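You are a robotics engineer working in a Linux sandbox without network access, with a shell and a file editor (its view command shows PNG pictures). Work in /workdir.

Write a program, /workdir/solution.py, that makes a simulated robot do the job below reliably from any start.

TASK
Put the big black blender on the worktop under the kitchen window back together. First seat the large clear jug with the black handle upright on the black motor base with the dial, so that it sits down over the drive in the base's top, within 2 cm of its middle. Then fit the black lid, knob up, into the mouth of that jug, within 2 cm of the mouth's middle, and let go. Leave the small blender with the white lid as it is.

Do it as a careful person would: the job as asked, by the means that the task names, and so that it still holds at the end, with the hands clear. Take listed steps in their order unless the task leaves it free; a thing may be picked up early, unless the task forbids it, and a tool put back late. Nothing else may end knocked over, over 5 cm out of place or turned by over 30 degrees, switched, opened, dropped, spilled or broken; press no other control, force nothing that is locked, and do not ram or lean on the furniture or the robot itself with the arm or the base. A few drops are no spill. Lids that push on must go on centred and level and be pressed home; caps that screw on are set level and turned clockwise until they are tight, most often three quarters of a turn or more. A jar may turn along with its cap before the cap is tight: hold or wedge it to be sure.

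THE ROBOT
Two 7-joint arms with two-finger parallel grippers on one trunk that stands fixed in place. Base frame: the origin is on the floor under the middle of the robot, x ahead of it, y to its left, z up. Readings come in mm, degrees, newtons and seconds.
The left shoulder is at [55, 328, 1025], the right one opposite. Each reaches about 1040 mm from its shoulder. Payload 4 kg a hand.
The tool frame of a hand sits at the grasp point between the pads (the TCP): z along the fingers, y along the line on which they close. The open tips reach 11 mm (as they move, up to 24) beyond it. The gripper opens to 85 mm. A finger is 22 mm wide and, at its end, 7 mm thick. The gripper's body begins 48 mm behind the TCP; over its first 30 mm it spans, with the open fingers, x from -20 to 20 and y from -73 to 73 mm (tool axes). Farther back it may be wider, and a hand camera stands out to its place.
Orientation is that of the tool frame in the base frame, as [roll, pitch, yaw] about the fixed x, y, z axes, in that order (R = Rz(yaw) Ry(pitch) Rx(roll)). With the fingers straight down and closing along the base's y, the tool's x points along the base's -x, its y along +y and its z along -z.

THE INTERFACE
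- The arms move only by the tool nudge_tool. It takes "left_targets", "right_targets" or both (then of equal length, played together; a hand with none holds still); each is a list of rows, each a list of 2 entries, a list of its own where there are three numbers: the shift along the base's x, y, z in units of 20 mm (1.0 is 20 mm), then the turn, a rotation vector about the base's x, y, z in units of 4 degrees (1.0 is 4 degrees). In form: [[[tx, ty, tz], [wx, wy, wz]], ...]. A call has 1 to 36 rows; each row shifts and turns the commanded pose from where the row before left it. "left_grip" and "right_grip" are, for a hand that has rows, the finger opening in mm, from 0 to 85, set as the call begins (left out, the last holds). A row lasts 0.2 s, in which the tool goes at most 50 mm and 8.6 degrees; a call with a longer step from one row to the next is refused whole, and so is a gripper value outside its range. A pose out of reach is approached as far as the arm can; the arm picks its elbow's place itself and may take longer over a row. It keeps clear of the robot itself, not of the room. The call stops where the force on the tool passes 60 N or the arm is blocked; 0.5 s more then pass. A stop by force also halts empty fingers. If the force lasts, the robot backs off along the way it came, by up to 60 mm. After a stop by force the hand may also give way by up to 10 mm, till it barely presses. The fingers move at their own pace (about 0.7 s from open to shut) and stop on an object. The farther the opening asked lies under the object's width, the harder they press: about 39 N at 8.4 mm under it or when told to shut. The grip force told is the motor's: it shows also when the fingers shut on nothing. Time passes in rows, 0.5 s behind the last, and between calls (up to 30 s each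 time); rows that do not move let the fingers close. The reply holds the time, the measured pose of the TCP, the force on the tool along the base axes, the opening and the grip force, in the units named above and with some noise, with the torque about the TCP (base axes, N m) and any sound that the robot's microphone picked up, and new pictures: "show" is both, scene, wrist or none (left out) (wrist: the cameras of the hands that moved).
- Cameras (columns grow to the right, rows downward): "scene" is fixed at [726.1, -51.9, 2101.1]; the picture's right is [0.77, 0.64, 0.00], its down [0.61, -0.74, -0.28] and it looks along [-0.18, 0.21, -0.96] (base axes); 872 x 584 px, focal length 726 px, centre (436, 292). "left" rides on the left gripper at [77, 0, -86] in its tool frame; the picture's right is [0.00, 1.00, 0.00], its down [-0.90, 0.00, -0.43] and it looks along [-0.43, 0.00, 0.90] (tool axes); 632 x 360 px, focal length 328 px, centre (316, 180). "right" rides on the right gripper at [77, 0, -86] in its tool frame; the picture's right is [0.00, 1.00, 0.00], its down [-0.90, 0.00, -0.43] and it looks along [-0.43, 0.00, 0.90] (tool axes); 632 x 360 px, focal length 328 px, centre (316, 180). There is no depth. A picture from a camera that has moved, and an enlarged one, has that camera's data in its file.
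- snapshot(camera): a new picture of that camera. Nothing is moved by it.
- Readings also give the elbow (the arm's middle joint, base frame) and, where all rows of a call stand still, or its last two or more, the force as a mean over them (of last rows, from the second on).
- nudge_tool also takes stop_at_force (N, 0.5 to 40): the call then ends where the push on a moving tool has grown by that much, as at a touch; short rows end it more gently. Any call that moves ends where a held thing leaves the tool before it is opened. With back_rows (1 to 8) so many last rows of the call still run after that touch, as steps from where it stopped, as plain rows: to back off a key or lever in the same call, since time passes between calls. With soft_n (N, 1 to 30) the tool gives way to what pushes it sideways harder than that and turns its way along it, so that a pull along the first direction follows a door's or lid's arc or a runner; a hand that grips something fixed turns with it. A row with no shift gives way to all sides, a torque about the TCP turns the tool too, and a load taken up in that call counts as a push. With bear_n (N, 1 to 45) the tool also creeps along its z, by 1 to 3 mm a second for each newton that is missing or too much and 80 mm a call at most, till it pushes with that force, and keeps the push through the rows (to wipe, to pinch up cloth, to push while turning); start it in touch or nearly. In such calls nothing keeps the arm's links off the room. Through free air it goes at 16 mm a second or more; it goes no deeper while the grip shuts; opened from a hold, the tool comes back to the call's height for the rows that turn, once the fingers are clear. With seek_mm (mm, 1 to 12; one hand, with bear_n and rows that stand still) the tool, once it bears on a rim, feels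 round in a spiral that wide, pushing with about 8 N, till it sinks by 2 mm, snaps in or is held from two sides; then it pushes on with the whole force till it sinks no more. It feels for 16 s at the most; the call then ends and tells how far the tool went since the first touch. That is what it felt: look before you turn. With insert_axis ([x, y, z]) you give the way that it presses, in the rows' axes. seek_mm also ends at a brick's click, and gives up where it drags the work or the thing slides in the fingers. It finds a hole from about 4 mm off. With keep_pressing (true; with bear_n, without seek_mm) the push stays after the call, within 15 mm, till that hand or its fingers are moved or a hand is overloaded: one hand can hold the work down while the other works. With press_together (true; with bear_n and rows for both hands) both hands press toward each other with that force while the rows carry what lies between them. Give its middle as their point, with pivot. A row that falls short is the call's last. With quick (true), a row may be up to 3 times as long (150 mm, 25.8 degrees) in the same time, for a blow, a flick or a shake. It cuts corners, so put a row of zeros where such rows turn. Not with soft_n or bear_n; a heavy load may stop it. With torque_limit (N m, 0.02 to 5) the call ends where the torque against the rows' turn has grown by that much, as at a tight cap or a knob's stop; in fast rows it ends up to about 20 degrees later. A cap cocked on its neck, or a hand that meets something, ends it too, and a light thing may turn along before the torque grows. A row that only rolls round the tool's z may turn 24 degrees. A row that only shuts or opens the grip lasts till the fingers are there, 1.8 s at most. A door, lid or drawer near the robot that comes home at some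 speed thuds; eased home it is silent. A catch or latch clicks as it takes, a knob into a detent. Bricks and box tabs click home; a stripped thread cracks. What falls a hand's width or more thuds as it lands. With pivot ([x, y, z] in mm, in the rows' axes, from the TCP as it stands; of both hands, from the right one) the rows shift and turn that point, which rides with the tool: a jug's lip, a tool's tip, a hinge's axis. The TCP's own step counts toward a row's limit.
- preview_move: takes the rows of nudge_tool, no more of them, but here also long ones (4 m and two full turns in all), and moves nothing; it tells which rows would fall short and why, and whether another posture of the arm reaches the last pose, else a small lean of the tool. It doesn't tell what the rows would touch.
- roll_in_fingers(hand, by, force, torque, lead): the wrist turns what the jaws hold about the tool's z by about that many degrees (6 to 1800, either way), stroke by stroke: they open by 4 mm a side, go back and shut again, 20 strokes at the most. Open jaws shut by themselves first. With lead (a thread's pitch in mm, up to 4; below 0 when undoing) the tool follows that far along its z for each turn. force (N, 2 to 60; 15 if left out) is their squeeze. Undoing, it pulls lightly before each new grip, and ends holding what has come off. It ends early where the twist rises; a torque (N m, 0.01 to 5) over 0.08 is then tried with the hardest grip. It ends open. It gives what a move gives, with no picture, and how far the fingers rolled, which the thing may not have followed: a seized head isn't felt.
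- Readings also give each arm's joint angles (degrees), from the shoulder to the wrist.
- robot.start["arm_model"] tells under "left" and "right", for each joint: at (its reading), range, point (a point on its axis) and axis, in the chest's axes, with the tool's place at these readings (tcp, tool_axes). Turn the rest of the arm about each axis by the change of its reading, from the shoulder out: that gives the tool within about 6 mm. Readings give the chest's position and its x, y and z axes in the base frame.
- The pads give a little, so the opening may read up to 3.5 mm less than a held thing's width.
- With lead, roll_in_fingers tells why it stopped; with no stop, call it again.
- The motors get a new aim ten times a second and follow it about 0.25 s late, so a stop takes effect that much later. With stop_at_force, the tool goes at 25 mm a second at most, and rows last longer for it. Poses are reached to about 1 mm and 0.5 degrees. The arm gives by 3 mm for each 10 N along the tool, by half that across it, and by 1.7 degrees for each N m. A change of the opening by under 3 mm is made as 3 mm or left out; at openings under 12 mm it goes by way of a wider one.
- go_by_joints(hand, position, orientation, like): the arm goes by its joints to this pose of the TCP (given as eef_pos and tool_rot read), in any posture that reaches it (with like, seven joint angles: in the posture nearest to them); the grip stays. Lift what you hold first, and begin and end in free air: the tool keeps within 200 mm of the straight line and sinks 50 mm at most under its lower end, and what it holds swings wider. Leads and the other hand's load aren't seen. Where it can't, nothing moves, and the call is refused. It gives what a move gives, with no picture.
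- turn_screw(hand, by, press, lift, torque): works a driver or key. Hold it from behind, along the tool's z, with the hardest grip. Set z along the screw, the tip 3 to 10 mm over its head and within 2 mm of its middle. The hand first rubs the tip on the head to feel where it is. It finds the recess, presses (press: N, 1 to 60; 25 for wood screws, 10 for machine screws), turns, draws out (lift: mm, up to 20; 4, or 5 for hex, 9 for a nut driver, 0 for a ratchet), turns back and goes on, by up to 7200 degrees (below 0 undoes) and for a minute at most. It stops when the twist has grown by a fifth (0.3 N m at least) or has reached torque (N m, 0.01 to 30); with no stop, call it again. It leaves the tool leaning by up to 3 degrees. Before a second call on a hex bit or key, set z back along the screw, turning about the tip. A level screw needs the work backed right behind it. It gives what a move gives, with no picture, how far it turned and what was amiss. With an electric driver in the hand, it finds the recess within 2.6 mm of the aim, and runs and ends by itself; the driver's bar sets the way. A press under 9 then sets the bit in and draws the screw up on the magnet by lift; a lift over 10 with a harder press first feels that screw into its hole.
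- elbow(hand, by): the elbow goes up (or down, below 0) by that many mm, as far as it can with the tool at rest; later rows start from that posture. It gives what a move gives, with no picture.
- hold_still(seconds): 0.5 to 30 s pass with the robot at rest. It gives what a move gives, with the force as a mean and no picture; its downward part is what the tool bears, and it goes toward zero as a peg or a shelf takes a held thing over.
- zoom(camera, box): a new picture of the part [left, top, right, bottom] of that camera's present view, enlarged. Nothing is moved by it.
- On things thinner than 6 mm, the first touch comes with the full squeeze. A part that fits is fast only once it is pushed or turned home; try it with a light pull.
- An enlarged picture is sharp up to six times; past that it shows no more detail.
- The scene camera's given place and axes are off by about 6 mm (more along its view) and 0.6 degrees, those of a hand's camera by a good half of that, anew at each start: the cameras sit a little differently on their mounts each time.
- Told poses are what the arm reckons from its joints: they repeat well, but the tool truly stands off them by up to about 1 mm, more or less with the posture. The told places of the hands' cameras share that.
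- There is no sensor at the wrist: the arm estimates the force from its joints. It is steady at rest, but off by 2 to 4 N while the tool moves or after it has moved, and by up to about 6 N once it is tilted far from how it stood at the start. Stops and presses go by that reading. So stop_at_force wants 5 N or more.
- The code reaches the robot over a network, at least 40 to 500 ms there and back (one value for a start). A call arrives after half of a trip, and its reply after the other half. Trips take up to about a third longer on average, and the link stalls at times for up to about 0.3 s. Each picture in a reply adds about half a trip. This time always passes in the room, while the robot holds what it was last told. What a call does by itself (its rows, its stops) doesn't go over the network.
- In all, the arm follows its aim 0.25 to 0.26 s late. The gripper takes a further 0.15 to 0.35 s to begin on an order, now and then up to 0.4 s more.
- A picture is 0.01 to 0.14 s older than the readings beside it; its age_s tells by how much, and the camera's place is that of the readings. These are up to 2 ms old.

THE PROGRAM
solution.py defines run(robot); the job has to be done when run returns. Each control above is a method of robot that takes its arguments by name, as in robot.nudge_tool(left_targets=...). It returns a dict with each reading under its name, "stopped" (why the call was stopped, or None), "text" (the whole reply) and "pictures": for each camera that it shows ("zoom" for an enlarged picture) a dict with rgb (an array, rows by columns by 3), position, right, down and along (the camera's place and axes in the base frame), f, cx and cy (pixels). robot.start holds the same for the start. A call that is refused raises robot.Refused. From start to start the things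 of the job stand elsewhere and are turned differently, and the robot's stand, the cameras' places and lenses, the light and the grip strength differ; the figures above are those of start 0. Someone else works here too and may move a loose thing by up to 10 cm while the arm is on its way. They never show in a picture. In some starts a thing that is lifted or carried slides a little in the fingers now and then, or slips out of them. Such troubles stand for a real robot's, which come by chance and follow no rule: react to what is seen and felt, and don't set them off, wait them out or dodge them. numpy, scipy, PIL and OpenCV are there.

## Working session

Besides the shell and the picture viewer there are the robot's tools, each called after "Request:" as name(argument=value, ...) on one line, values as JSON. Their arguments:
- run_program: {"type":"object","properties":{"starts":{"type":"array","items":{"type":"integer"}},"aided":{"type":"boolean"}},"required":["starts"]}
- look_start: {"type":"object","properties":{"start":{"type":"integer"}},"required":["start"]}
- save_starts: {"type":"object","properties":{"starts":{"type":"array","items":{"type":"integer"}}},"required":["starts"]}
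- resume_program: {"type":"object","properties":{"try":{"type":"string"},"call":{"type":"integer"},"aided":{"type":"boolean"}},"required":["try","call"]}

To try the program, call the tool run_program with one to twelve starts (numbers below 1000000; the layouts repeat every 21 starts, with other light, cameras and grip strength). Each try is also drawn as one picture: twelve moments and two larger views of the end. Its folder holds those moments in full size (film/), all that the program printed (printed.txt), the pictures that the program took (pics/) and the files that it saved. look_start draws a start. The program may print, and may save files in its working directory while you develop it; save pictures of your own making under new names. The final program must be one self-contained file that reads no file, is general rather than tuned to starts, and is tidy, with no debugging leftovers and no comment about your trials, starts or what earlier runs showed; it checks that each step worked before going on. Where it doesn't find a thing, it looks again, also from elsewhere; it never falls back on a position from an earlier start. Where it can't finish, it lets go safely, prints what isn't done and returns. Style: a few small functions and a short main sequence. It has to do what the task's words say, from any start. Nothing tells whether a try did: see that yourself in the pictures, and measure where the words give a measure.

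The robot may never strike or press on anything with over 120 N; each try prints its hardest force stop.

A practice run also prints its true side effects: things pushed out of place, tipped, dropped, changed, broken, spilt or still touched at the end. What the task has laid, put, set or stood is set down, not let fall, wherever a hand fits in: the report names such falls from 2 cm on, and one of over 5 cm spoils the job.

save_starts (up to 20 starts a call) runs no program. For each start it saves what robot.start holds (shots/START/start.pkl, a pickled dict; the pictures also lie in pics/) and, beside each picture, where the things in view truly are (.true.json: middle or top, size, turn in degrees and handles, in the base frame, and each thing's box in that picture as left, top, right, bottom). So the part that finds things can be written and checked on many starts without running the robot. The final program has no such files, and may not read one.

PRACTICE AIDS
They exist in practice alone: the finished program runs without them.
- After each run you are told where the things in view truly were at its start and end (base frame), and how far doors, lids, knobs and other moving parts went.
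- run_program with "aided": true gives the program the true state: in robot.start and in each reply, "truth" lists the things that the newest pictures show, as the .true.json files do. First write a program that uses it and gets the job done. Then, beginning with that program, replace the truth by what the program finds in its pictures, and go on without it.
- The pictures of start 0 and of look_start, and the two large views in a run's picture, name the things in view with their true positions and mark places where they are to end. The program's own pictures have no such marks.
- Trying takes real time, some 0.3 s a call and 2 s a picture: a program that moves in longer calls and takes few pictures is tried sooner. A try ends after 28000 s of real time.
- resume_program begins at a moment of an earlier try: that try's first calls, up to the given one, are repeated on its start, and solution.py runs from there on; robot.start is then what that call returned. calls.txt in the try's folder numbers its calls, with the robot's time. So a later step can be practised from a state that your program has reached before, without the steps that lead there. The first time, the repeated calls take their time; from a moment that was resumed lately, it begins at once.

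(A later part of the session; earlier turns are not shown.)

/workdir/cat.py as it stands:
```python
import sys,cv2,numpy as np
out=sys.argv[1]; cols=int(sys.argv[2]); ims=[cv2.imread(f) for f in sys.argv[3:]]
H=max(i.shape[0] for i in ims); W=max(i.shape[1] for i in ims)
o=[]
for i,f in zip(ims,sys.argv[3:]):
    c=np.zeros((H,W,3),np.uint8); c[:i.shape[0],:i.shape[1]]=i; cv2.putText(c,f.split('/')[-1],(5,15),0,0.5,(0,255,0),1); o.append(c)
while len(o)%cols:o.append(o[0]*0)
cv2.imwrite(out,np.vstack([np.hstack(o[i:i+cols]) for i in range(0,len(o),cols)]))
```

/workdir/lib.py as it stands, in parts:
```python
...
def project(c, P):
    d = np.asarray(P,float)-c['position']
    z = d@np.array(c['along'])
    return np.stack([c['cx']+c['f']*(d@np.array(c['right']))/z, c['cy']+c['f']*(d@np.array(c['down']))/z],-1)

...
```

Request:
run_program(starts=[21], aided=true)

```text
start 21: the program ran to its end; ended at 25 s after 18 calls; force stops 0; side effects: none; picture: runs/004_start21/film.png
truly, at the start (base frame, mm): blender jug middle [513.0, 74.0, 1043.0], turned -90.0 degrees; jug blender base top [780.0, 425.0, 1080.0], turned -90.0 degrees; blender lid middle [529.0, 376.0, 946.0], turned -122.0 degrees; jug blender jug mouth top [513.0, 101.0, 1152.0], turned -90.0 degrees; dishwasher tablet middle [351.0, 572.0, 937.0], turned 1.0 degrees; dishwasher tablet dish middle [368.0, 586.0, 935.0], turned 0.0 degrees; personal blender mix button middle [658.0, 250.0, 1000.0], slid to -0.0 (shut 0.0, open 2.0); jug blender paddle middle [513.0, 101.0, 943.0], turned to 0.0 degrees (shut 0.0, open 360.0); air fryer right start button middle [664.0, -170.0, 1189.0], slid to -0.0 (shut 0.0, open 2.0); blender cup middle [710.0, 250.0, 1138.0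], turned -90.0 degrees; jug blender speed dial middle [678.0, 425.0, 985.0], turned to 0.0 degrees (shut 0.0, open 120.0); cup lid middle [710.0, 250.0, 1213.0], turned -90.0 degrees; personal blender middle [710.0, 250.0, 1004.0], turned -90.0 degrees; air fryer left start button middle [664.0, 80.0, 1189.0], slid to -0.0 (shut 0.0, open 2.0); air fryer heat dial middle [657.0, -45.0, 1189.0], turned to 0.0 degrees (shut 0.0, open 210.0); strawberry middle [576.0, 644.0, 944.0], turned -88.0 degrees
truly, at the end (base frame, mm): blender jug middle [513.0, 74.0, 1043.0], turned -90.0 degrees; jug blender base top [780.0, 425.0, 1080.0], turned -90.0 degrees; blender lid middle [529.0, 376.0, 946.0], turned -122.0 degrees; jug blender jug mouth top [513.0, 101.0, 1152.0], turned -90.0 degrees; air fryer right start button middle [664.0, -170.0, 1189.0], slid to -0.0 (shut 0.0, open 2.0); air fryer heat dial middle [657.0, -45.0, 1189.0], turned to 0.0 degrees (shut 0.0, open 210.0); cup lid middle [710.0, 250.0, 1213.0], turned -90.0 degrees; air fryer right basket middle [751.0, -141.0, 1002.0], slid to 0.0 (shut 0.0, open 200.0); jug blender paddle middle [513.0, 101.0, 943.0], turned to 0.0 degrees (shut 0.0, open 360.0); blender cup middle [710.0, 250.0, 1138.0], turned -90.0 degrees; corner bowl cupboard door middle [422.0, 624.0, 1701.0], turned to 0.0 degrees (shut 0.0, open 105.0); air fryer left start button middle [664.0, 80.0, 1189.0], slid to -0.0 (shut 0.0, open 2.0); kitchen top drawer middle [661.0, -97.0, 773.0], slid to 0.0 (shut 0.0, open 390.0); jug blender speed dial middle [678.0, 425.0, 985.0], turned to 0.0 degrees (shut 0.0, open 120.0); air fryer left basket middle [751.0, 51.0, 1002.0], slid to 0.0 (shut 0.0, open 200.0); personal blender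 mix button middle [658.0, 250.0, 1000.0], slid to -0.0 (shut 0.0, open 2.0)
truly, parts that move: personal blender mix button slides from 0 (shut) to 2 (open) mm: -0 at the start, -0 to -0 on the way, -0 at the end; jug blender paddle turns from 0 (shut) to 360 (open) degrees: 0 at the start, 0 to 0 on the way, 0 at the end; air fryer right start button slides from 0 (shut) to 2 (open) mm: -0 at the start, -0 to -0 on the way, -0 at the end; jug blender speed dial turns from 0 (shut) to 120 (open) degrees: 0 at the start, 0 to 0 on the way, 0 at the end; air fryer left start button slides from 0 (shut) to 2 (open) mm: -0 at the start, -0 to -0 on the way, -0 at the end; air fryer heat dial turns from 0 (shut) to 210 (open) degrees: 0 at the start, 0 to 0 on the way, 0 at the end; air fryer right basket slides from 0 (shut) to 200 (open) mm: 0 at the start, 0 to 0 on the way, 0 at the end; air fryer left basket slides from 0 (shut) to 200 (open) mm: 0 at the start, 0 to 0 on the way, 0 at the end
right at [ 400.2 -249.7 1150.4] err 0.5 0.2 [-88.6, 41.3, -138.5, 115.0, 43.6, 61.2, 152.4] F [0.9, 0.8, -0.2] T [-0.15, 0.37, 0.02] w 85.2
right at [ 410.1  -68.8 1073.7] err 1.0 0.4 [-86.3, 14.5, -120.7, 134.1, 65.4, -0.6, 130.5] F [0.4, 1.4, -0.3] T [-0.09, 0.04, -0.09] w 85.2
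right at [ 402.8  -57.2 1067.3] err 72.3 37.4 [-137.7, 8.3, -171.7, 136.0, 47.5, -2.7, 135.0] F [-0.2, 1.1, 0.4] T [-0.28, 0.21, 0.14] w 85.2
right at [ 411.2 -168.2 1073.5] err 0.8 0.2 [-85.5, 39.8, -120.2, 136.3, 64.4, 17.8, 146.8] F [0.9, 1.4, 0.5] T [-0.2, 0.26, -0.01] w 85.2
STOP stopped in row 6 (right hand): the arm was blocked; the commanded pose is now the measured one
right at [ 477.3 -179.5 1056.2] err 38.2 14.5 [-32.3, 97.3, -151.4, 110.1, 77.7, 98.3, 176.1] F [1.1, 0.6, -0.1] T [-0.09, 0.06, 0.24] w 85.2
right at [ 411.7 -220.7 1084. ] err 1.8 0.6 [-46.0, 71.2, -145.3, 122.2, 70.6, 93.3, 133.6] F [1.4, 1.7, -0.8] T [-0.27, 0.3, 0.09] w 85.2
left at [409.8 375.6 964.1] err 0.4 0.3 [-104.6, -19.1, -69.8, 135.5, -59.9, 39.3, -103.6] F [-0.4, 2.2, -1.5] T [-0.28, -0.19, -0.05] w 85.2
left at [444.3 376.7 938.4] err 0.7 0.5 [-129.8, -15.6, -98.6, 143.3, -99.4, 31.6, -65.0] F [-2.4, 0.0, -0.7] T [0.0, -0.38, 0.22] w 85.2
left at [ 514.1  425.4 1114.3] err 0.8 0.4 [-107.8, -12.5, -71.3, 109.2, -45.9, 48.1, -122.9] F [-0.5, 0.6, -0.4] T [-0.26, -0.14, 0.11] w 85.2
left at [ 635.4  425.2 1102.2] err 1.5 0.4 [-144.0, -25.2, -103.3, 100.3, -68.4, 49.1, -112.1] F [0.6, 0.2, 0.0] T [-0.26, -0.14, 0.2] w 85.2
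left at [ 510.1  424.6 1233.5] err 0.6 0.1 [-90.8, -22.3, -37.9, 116.9, -79.4, 56.6, -96.1] F [-0.4, 2.6, -0.6] T [-0.21, -0.1, -0.2] w 85.2
left at [ 489.5  440.5 1361.5] err 1.3 0.1 [-95.4, -43.3, -31.2, 111.3, -80.8, 47.7, -123.3] F [0.7, -0.4, 0.6] T [-0.12, 0.14, 0.33] w 85.2
```

```bash
cd /workdir; python3 cat.py v/a.png 3 $(ls runs/004_start21/pics/*.png | grep -v 000_)
```

```text
(no output)
```

View /workdir/v/a.png

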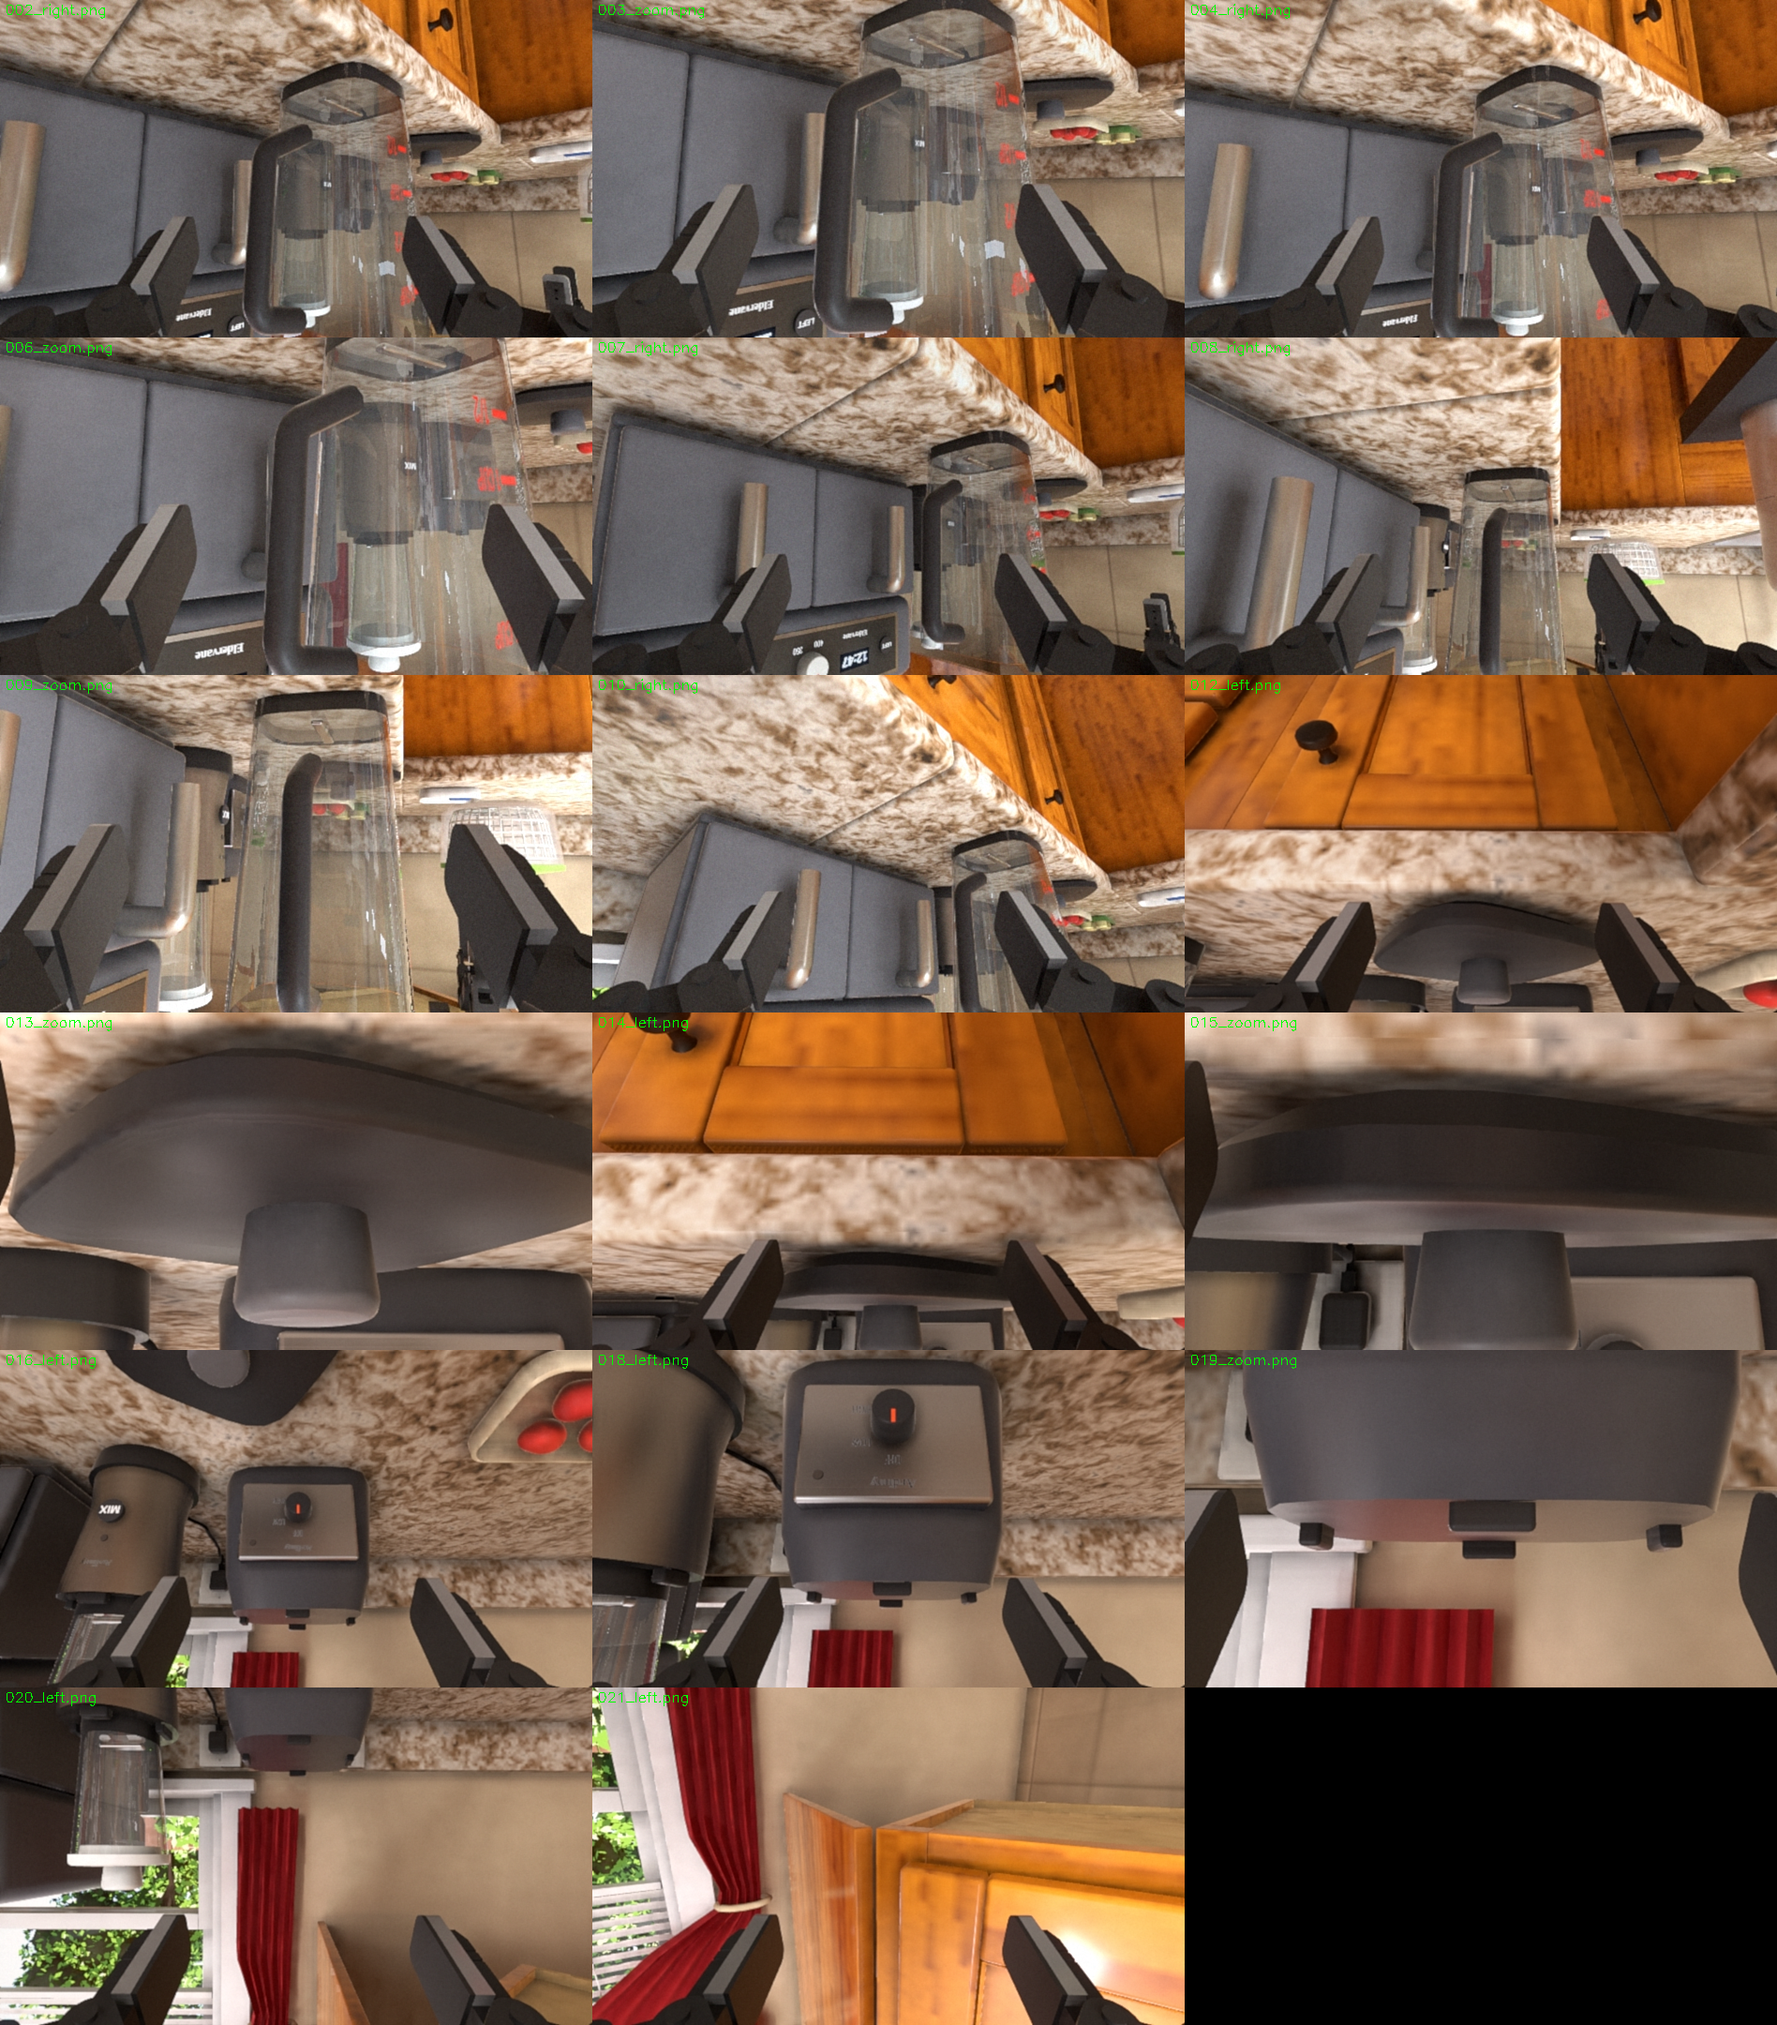

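View /workdir/runs/004_start21/film.png

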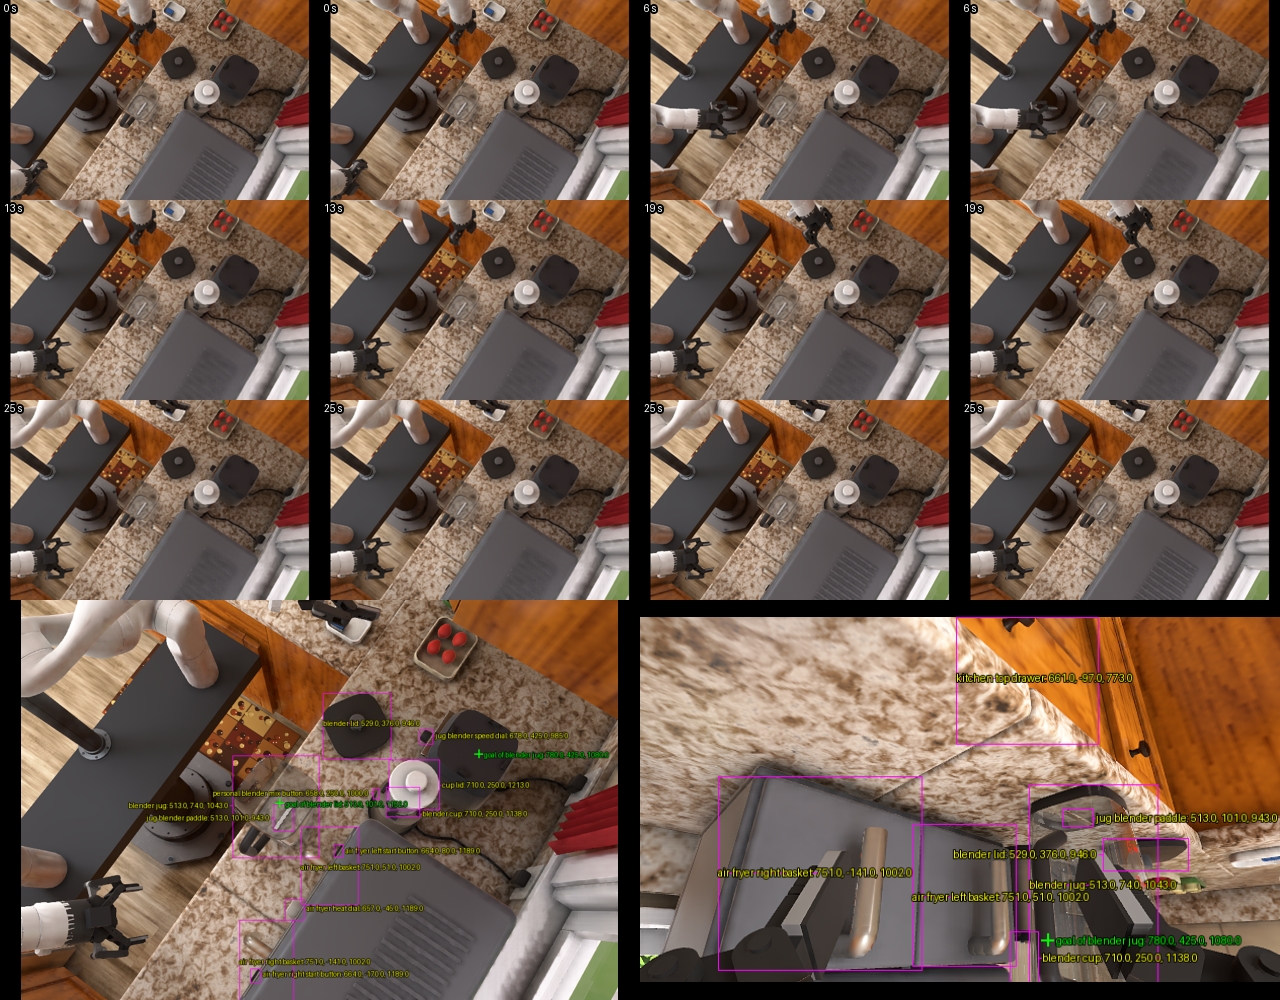

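```bash
cd /workdir; cat > vt.py <<'E'
import json,cv2,numpy as np
from lib import project
def load(path):
    c=json.load(open(path+'.json')); c={k:(np.array(v) if isinstance(v,list) else v) for k,v in c.items()}
    c['rgb']=cv2.imread(path+'.png')[:,:,::-1].copy(); return c
def rect(c,O,U,V,half=(100,100),res=0.25,grid=10,gamma=0.6):
    a=np.arange(-half[0],half[0],res); b=np.arange(-half[1],half[1],res)
    A,B=np.meshgrid(a,b); P=np.array(O,float)+A[...,None]*np.array(U)+B[...,None]*np.array(V)
    uv=project(c,P).astype(np.float32)-0.5
    im=cv2.remap(c['rgb'],uv[...,0],uv[...,1],cv2.INTER_CUBIC)[:,:,::-1]
    im=(255*(im/255.)**gamma).astype(np.uint8).copy()
    if grid:
        for x in range(-int(half[0]//grid)*grid,int(half[0]),grid):
            for y in range(-int(half[1]//grid)*grid,int(half[1]),grid):
                cv2.circle(im,(int((x+half[0])/res),int((y+half[1])/res)),2 if (x%50==0 and y%50==0) else 1,(0,0,255) if (x%50==0 or y%50==0) else (0,255,0),-1)
    return im
def ray(c,u,v):
    d=c['along']+c['right']*(u-c['cx'])/c['f']+c['down']*(v-c['cy'])/c['f']; return d/np.linalg.norm(d)
def onz(c,u,v,z):
    d=ray(c,u,v); return c['position']+d*(z-c['position'][2])/d[2]
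def tri(obs):
    A=np.zeros((3,3));b=np.zeros(3)
    for c,u,v in obs:
        d=ray(c,u,v);M=np.eye(3)-np.outer(d,d);A+=M;b+=M@c['position']
    P=np.linalg.solve(A,b)
    return P,[np.round(project(c,P)-[u,v],1).tolist() for c,u,v in obs]
E
python3 - <<'E'
from vt import *
d='runs/003_start0/pics/'
X,Y,Z=np.eye(3)
a=rect(load(d+'001_zoom'),[513,101,1160],X,-Y,(100,100))
b=rect(load(d+'001_zoom'),[513,101,939],X,-Y,(100,100))
c=rect(load(d+'002_zoom'),[780,425,1080],X,-Y,(100,100))
t=np.radians(-122);U=np.array([np.cos(t),np.sin(t),0]);V=np.array([np.sin(t),-np.cos(t),0])
e=rect(load(d+'003_zoom'),[529,376,946],U,V,(100,100))
cv2.imwrite('v/a.png',np.vstack([np.hstack([a,b]),np.hstack([c,e])]))
d='runs/004_start21/pics/'
a=rect(load(d+'002_right'),[513,41,1045],Y,-Z,(130,130),0.33)
b=rect(load(d+'009_zoom'),[513,-7,1045],X,-Z,(130,130),0.33)
c=rect(load(d+'015_zoom'),[529,376,945],-Y,-Z,(65,65),0.165)
e=rect(load(d+'019_zoom'),[780,425,1080],-Y,-Z,(81.25,81.25),0.20625)
n=min(x.shape[0] for x in(a,b,c,e))
cv2.imwrite('v/b.png',np.vstack([np.hstack([a[:n,:n],b[:n,:n]]),np.hstack([c[:n,:n],e[:n,:n]])]))
E
```

```text
(no output)
```

View /workdir/v/a.png

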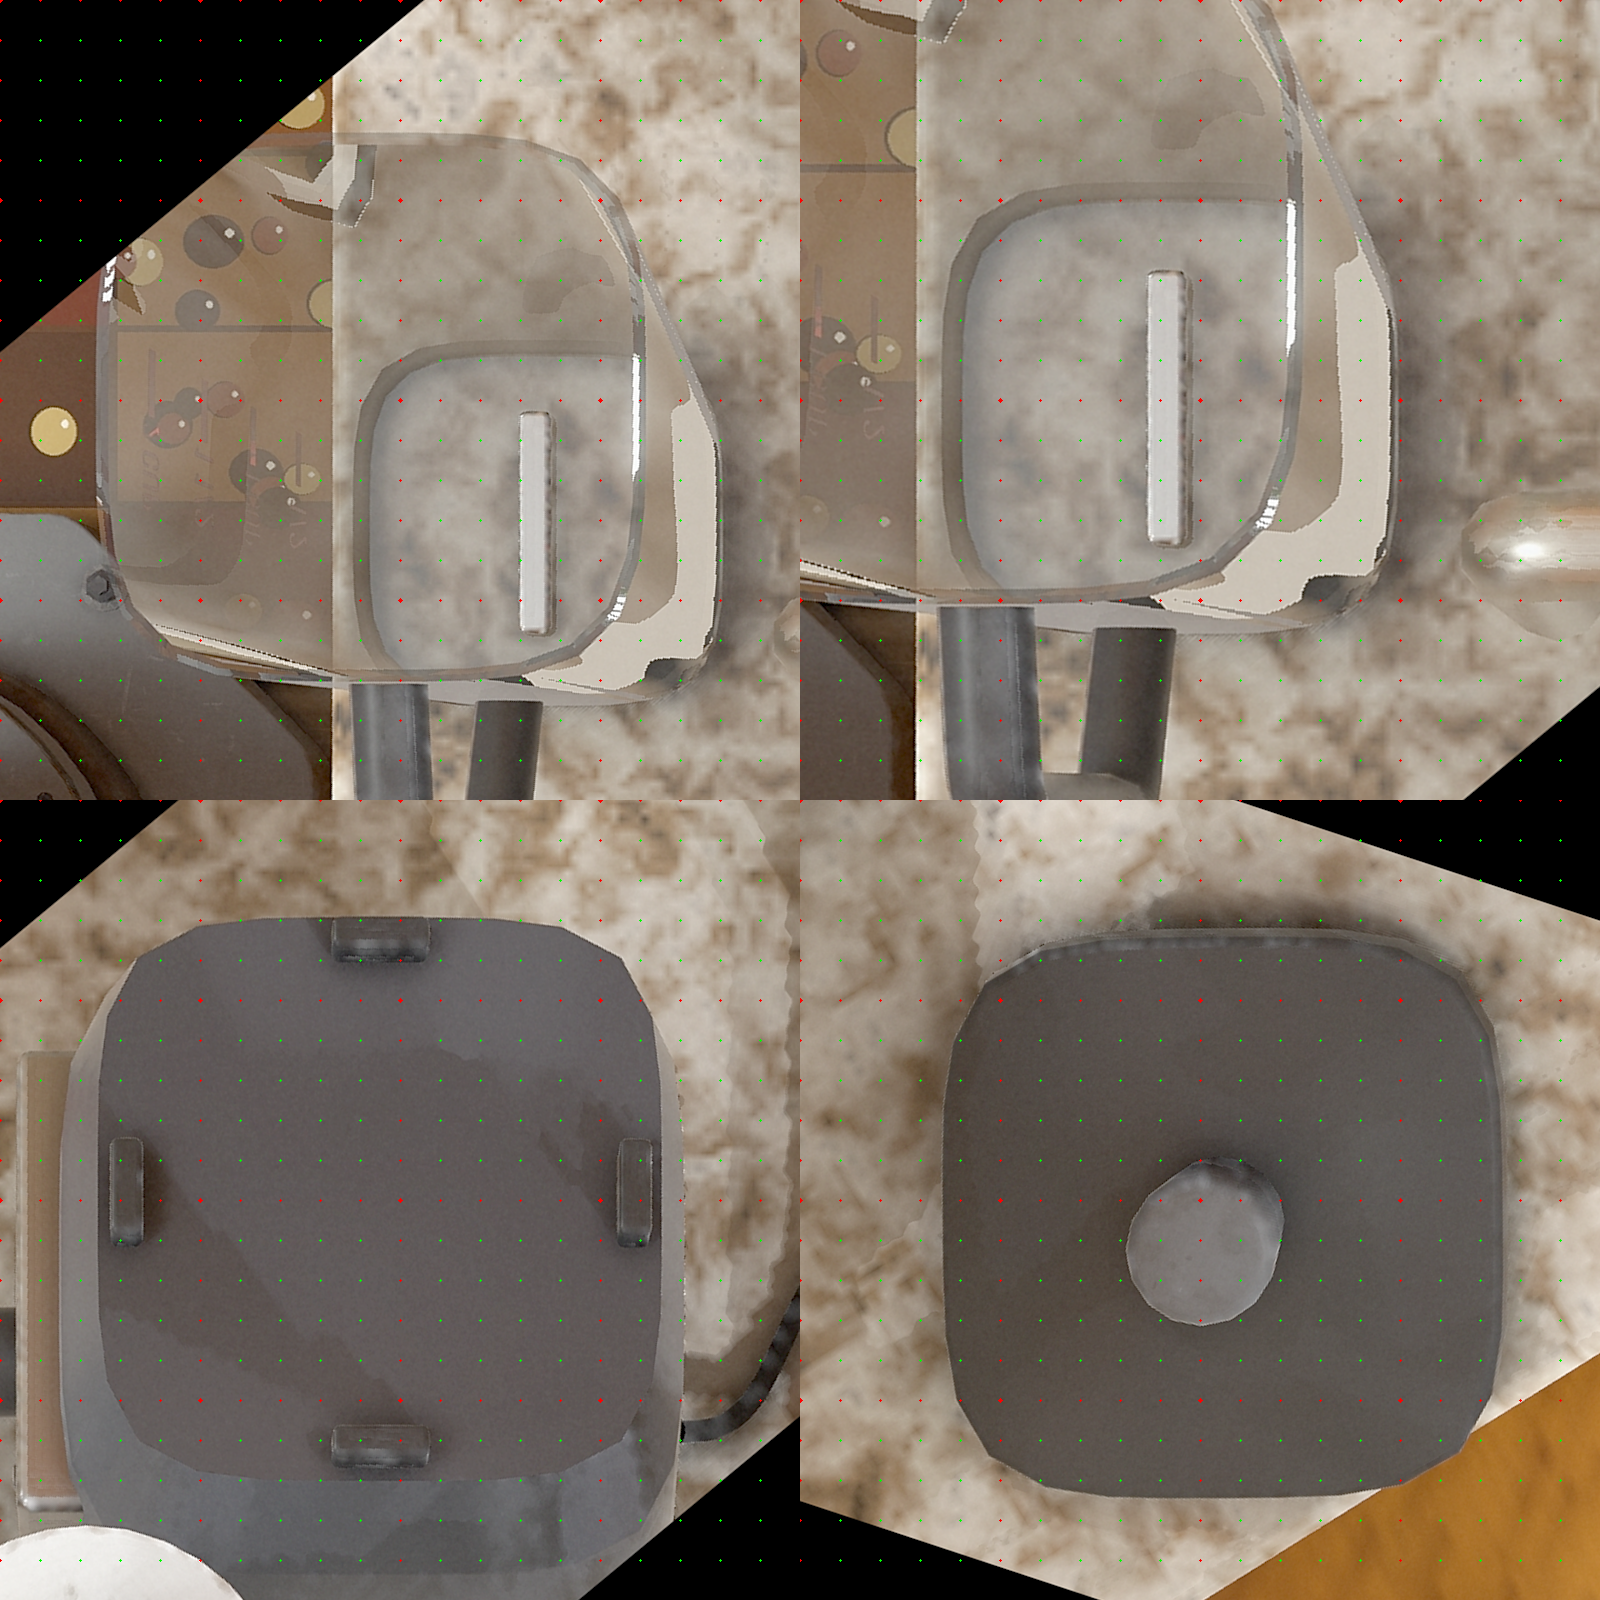

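View /workdir/v/b.png

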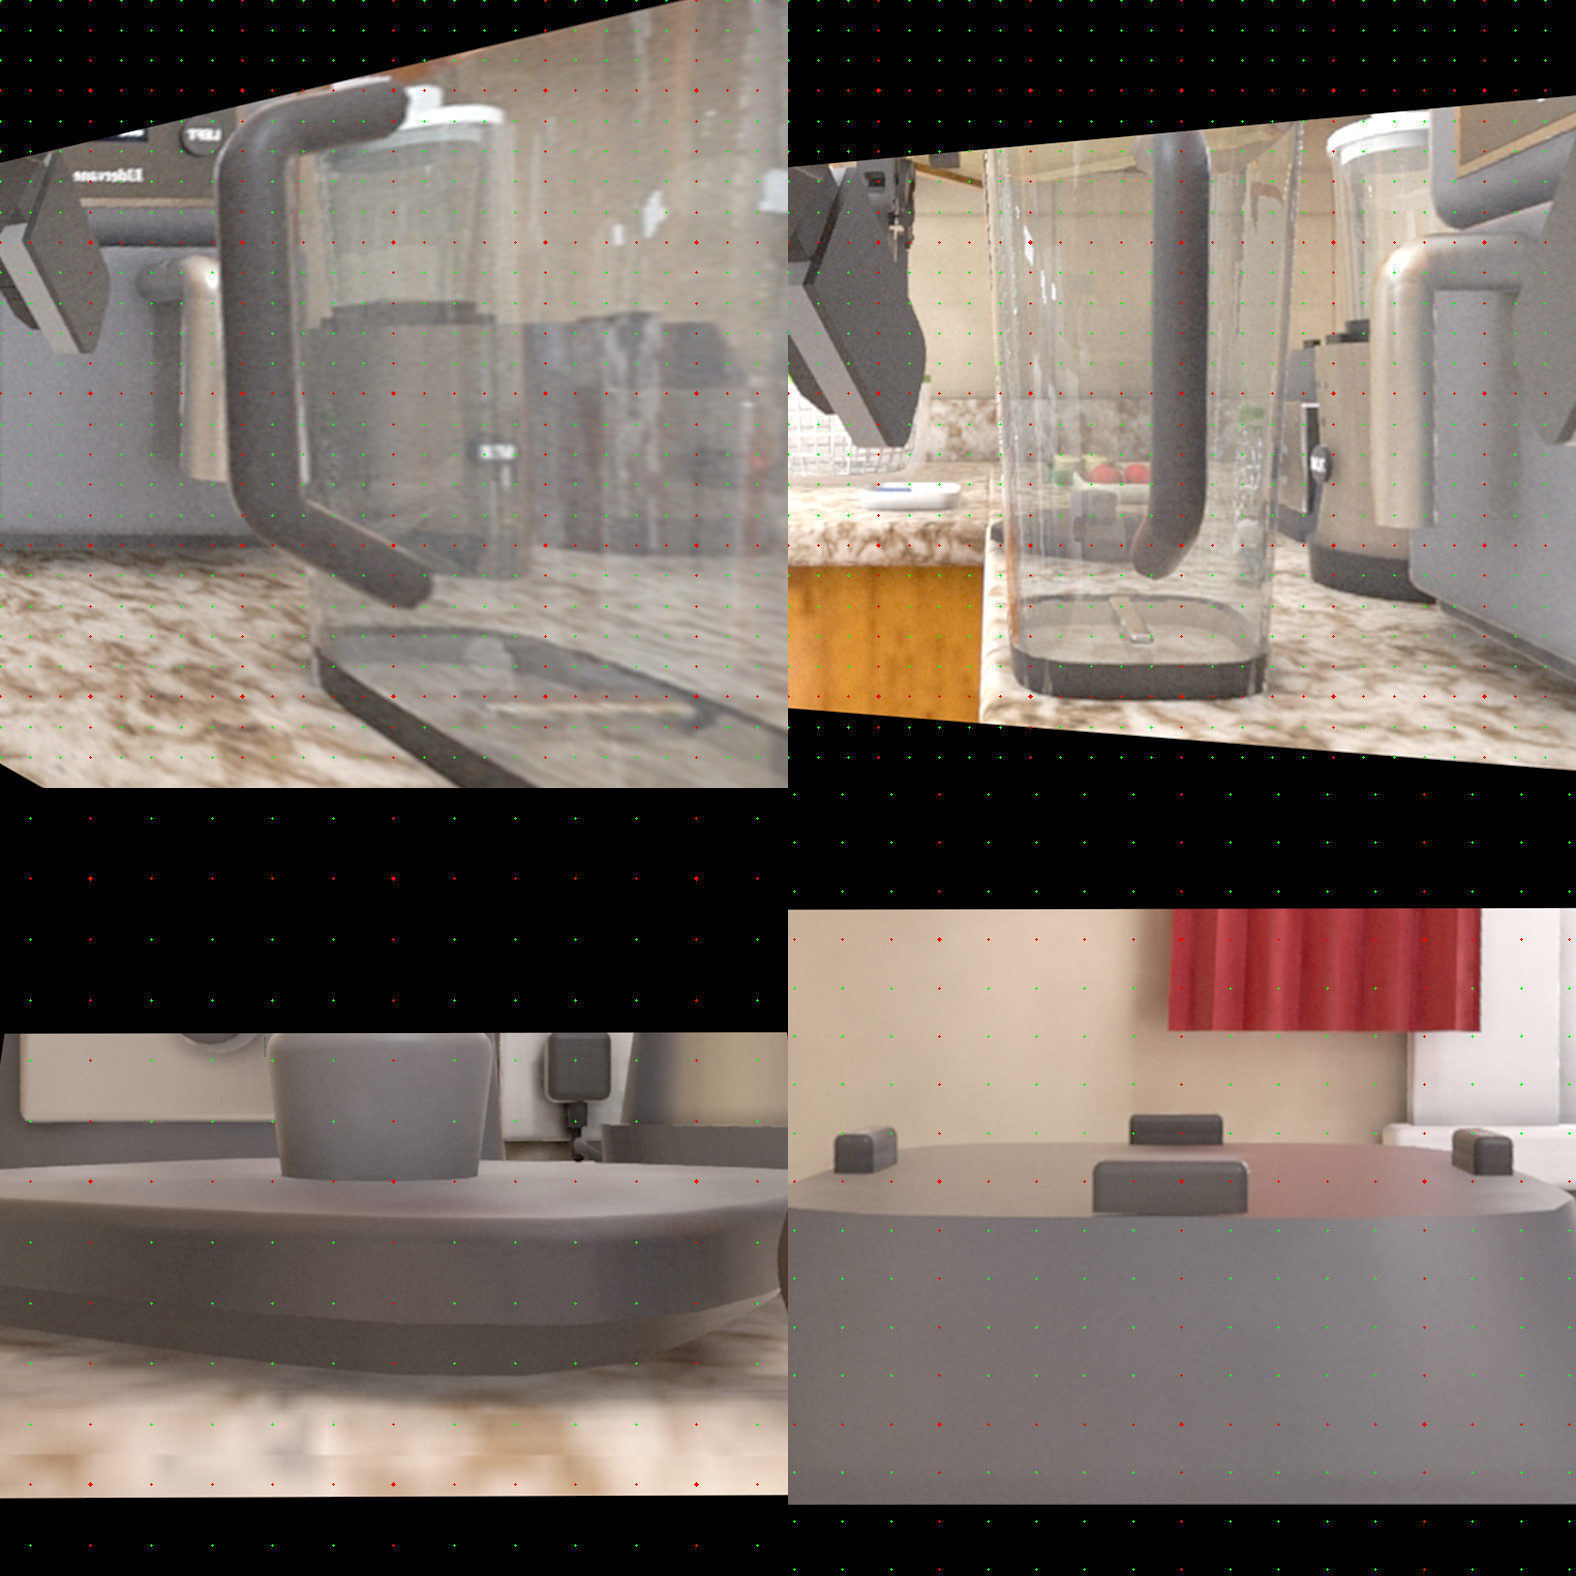

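```bash
cd /workdir; cat >> vt.py <<'E'
import pickle
def shot(s):
    T={}
    for c in ['scene','left','right']:
        for t in json.load(open(f'shots/{s}/pics/000_{c}.true.json'))['things']:
            T.setdefault(t['name'],t)
    return pickle.load(open(f'shots/{s}/start.pkl','rb')),T
E
python3 - <<'E'
from vt import *
outs=[]
for z in (925,1235):
    ims=[]
    xs=np.arange(-300,1200,2.);ys=np.arange(1200,-1000,-2.)
    A,B=np.meshgrid(xs,ys)
    for s in range(40):
        st,T=shot(s); off=np.array(T['jug blender base']['top'])-[780,425,1080]
        c=st['pictures']['scene']
        uv=project(c,np.stack([A,B,A*0+z],-1)+off).astype(np.float32)
        im=cv2.remap(c['rgb'].astype(np.float32),uv[...,0],uv[...,1],cv2.INTER_LINEAR,borderValue=(np.nan,)*3)
        ims.append(im.astype(np.float16))
    m=np.stack([np.nan_to_num(np.nanmedian(np.array([i[...,k] for i in ims],np.float32),0)) for k in (2,1,0)],-1).astype(np.uint8).copy()
    for x in range(-300,1200,100):
        for y in range(-1000,1201,100):
            cv2.circle(m,((x+300)//2,(1200-y)//2),3 if x%500==0 and y%500==0 else 1,(0,255,0),-1)
    outs.append(m)
cv2.imwrite('v/a.png',np.hstack(outs))
names={}
for s in range(40):
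    st,T=shot(s); off=np.array(T['jug blender base']['top'])-[780,425,1080]
    for n,t in T.items():
        if 'centre' in t and n not in names: names[n]=1; print(n,np.array(t['centre'])-off,t.get('size'),t.get('foot_top_z'),np.array(t['pivot'])-off if 'pivot' in t else '',np.array(t['handles'])-off if 'handles' in t else '')
E
```

```text
blender jug [ 513.   74. 1043.] [191.0, 136.0, 235.0] [925.0, 1160.0]  [[ 513.   -7. 1066.]]
blender lid [529. 376. 946.] [140.0, 140.0, 42.0] [925.0, 967.0]  [[529. 376. 957.]]
dishwasher tablet [351. 572. 937.] [36.0, 26.0, 16.0] [929.0, 945.0]  
dishwasher tablet dish [368. 586. 935.] [100.0, 80.0, 20.0] [925.0, 945.0]  
jug blender paddle [513. 101. 943.] None None [513. 101. 942.] 
air fryer right start button [ 664. -170. 1189.] None None  [[ 662. -170. 1189.]]
blender cup [ 710.  250. 1138.] [84.0, 84.0, 125.0] [1075.0, 1200.0]  
jug blender speed dial [678. 425. 985.] None None [688. 425. 985.] [[676. 425. 985.]]
cup lid [ 710.  250. 1213.] [88.0, 88.0, 42.0] [1192.0, 1234.0]  [[ 710.  250. 1224.]]
personal blender [ 710.  250. 1004.] [116.0, 116.0, 158.0] [925.0, 1083.0]  
air fryer left start button [ 664.   80. 1189.] None None  [[ 662.   80. 1189.]]
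air fryer heat dial [ 657.  -45. 1189.] None None [ 667.  -45. 1189.] [[ 655.  -45. 1189.]]
strawberry [576. 644. 944.] [40.0, 31.0, 30.0] [929.0, 959.0]  
paper towel roll [ 720. -600. 1073.] [136.0, 129.0, 280.0] [933.0, 1213.0]  
paper towel stand [ 720. -600. 1082.] [150.0, 150.0, 315.0] [925.0, 1240.0]  
jug blender [ 780.  425. 1006.] [180.0, 180.0, 163.0] [925.0, 1088.0]  
strawberry dish [600. 660. 936.] [140.0, 110.0, 22.0] [925.0, 947.0]  
personal blender mix button [ 658.  250. 1000.] None None  [[ 656.  250. 1000.]]
air fryer right basket [ 751. -141. 1002.] None None  [[ 615. -141. 1040.]]
personal blender paddle [ 710.  250. 1093.] None None [ 710.  250. 1092.] 
air fryer left basket [ 751.   51. 1002.] None None  [[ 615.   51. 1040.]]
utensil holder [ 810. -410. 1010.] [125.0, 110.0, 170.0] [925.0, 1095.0]  <stdin>:13: RuntimeWarning: All-NaN slice encountered
```

View /workdir/v/a.png

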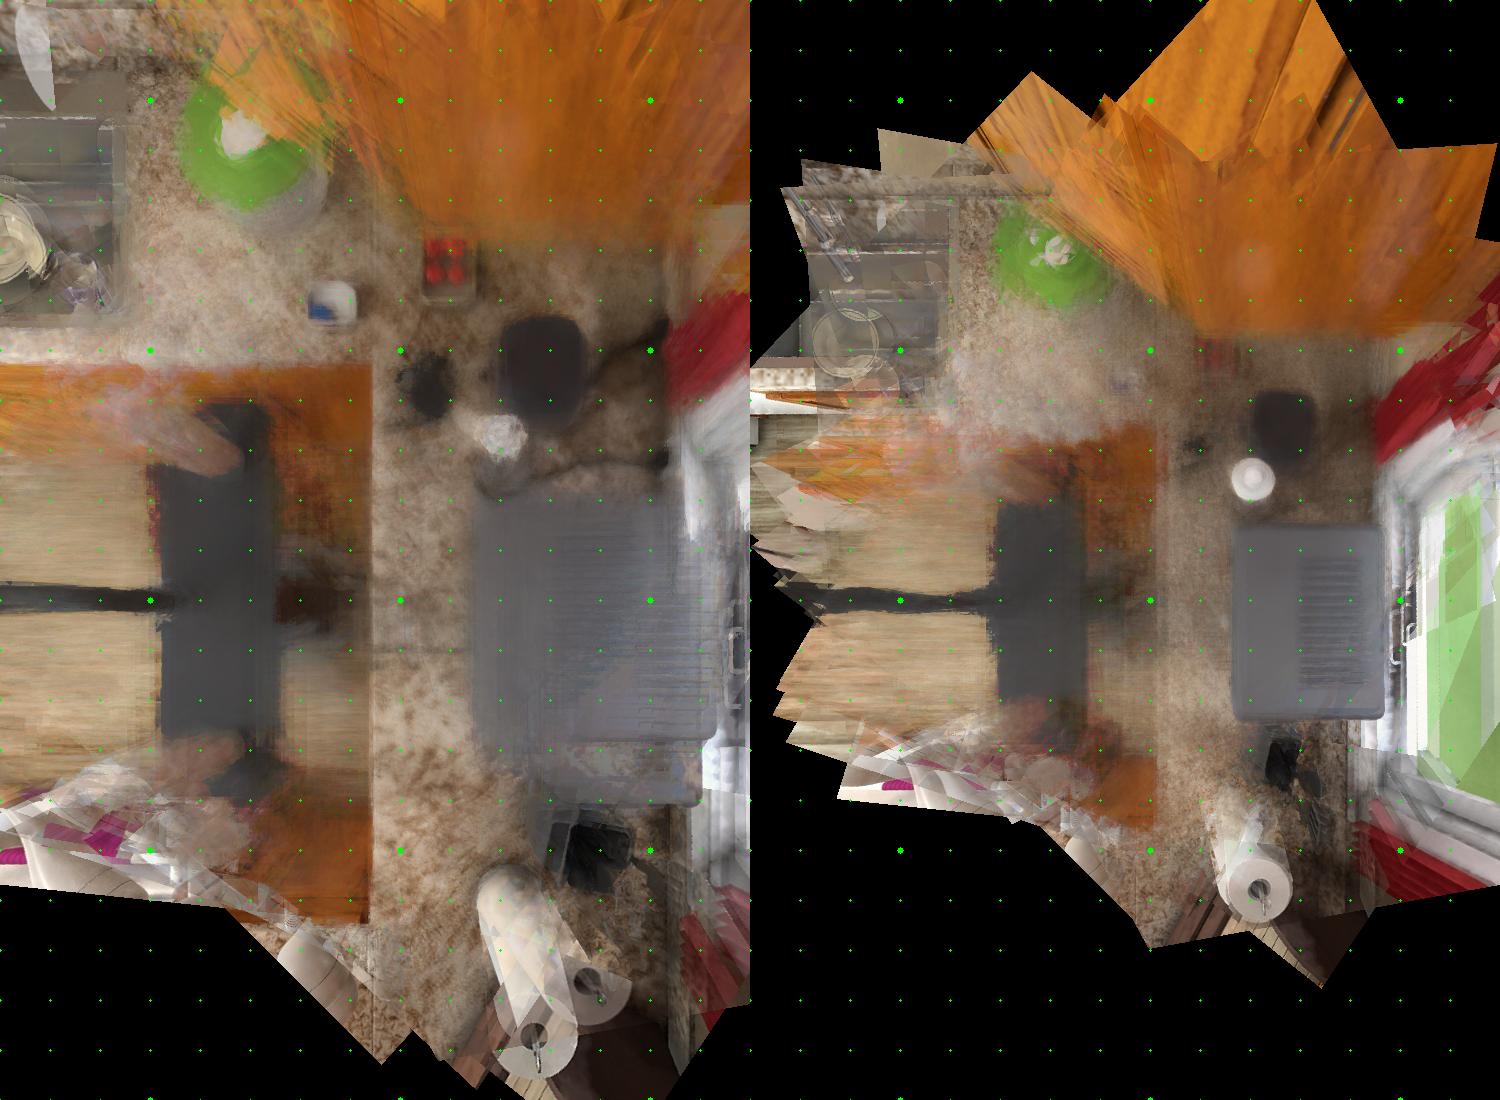

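```bash
cd /workdir; python3 - <<'E'
from vt import *
def cam(s):
    st,T=shot(s); off=np.array(T['jug blender base']['top'])-[780,425,1080]
    c=dict(st['pictures']['scene']); c['position']=c['position']-off; return c
print(tri([(cam(0),643,85),(cam(12),523,133),(cam(13),471,120),(cam(2),570,173)]))
c=load('runs/004_start21/pics/021_left')
print(c['position'])
z=1400
for u,v in [(238,122),(318,158),(340,158),(430,135),(631,165)]:
    pass
P,_=tri([(cam(0),643,85),(cam(12),523,133),(cam(13),471,120),(cam(2),570,173)])
print([onz(cam(12),u,v,P[2]).round() for u,v in [(523,133),(860,148),(497,108),(322,3)]])
print([onz(cam(13),u,v,P[2]).round() for u,v in [(471,120),(790,80),(465,100),(215,20)]])
print([onz(cam(14),u,v,P[2]).round() for u,v in [(245,152),(0,222),(310,85)]])
E
```

```text
(array([ 617.59993334,  484.14216456, 1319.85743273]), [[5.8, 4.7], [3.2, 0.8], [-4.2, -1.9], [-7.1, -2.4]])
[ 400.4  399.5 1301.1]
[array([ 613.,  485., 1320.]), array([1041.,  485., 1320.]), array([ 579.,  529., 1320.]), array([ 317.,  736., 1320.])]
[array([ 622.,  480., 1320.]), array([1056.,  473., 1320.]), array([ 622.,  516., 1320.]), array([ 305.,  731., 1320.])]
[array([ 635.,  496., 1320.]), array([ 314.,  774., 1320.]), array([ 826.,  483., 1320.])]
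```

```bash
cd /workdir; python3 - <<'E'
from vt import *
a=load('runs/004_start21/pics/020_left'); b=load('runs/004_start21/pics/021_left')
print(tri([(a,340,250),(b,205,112)]))
for z in (1340,1360,1380,1400): print(z,[onz(b,u,v,z).round() for u,v in [(205,112),(298,150),(305,150),(631,175)]], onz(a,340,250,z).round())
def cam(s):
    st,T=shot(s); off=np.array(T['jug blender base']['top'])-[780,425,1080]
    c=dict(st['pictures']['scene']); c['position']=c['position']-off; return c
print(tri([(b,298,150),(cam(0),643,85),(cam(12),523,133),(cam(13),471,120),(cam(2),570,173)]))
E
python3 cat.py v/a.png 2 runs/004_start21/pics/020_left.png runs/004_start21/pics/021_left.png
```

```text
(array([1019.85984223,  471.39392939, 1338.73820209]), [[0.2, 0.0], [-0.2, -0.0]])
1340 [array([1039.,  474., 1340.]), array([ 603.,  481., 1340.]), array([ 601.,  485., 1340.]), array([ 474.,  601., 1340.])] [1026.  472. 1340.]
1360 [array([1368.,  512., 1360.]), array([ 707.,  523., 1360.]), array([ 704.,  529., 1360.]), array([ 512.,  704., 1360.])] [1116.  478. 1360.]
1380 [array([1696.,  551., 1380.]), array([ 812.,  565., 1380.]), array([ 808.,  573., 1380.]), array([ 550.,  808., 1380.])] [1205.  485. 1380.]
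1400 [array([2024.,  589., 1400.]), array([ 916.,  606., 1400.]), array([ 911.,  617., 1400.]), array([ 588.,  911., 1400.])] [1295.  491. 1400.]
(array([ 616.65539431,  476.93739566, 1333.4993765 ]), [[-12.6, -11.9], [4.9, 2.1], [3.5, -3.0], [-3.4, -5.2], [-9.4, -4.4]])
```

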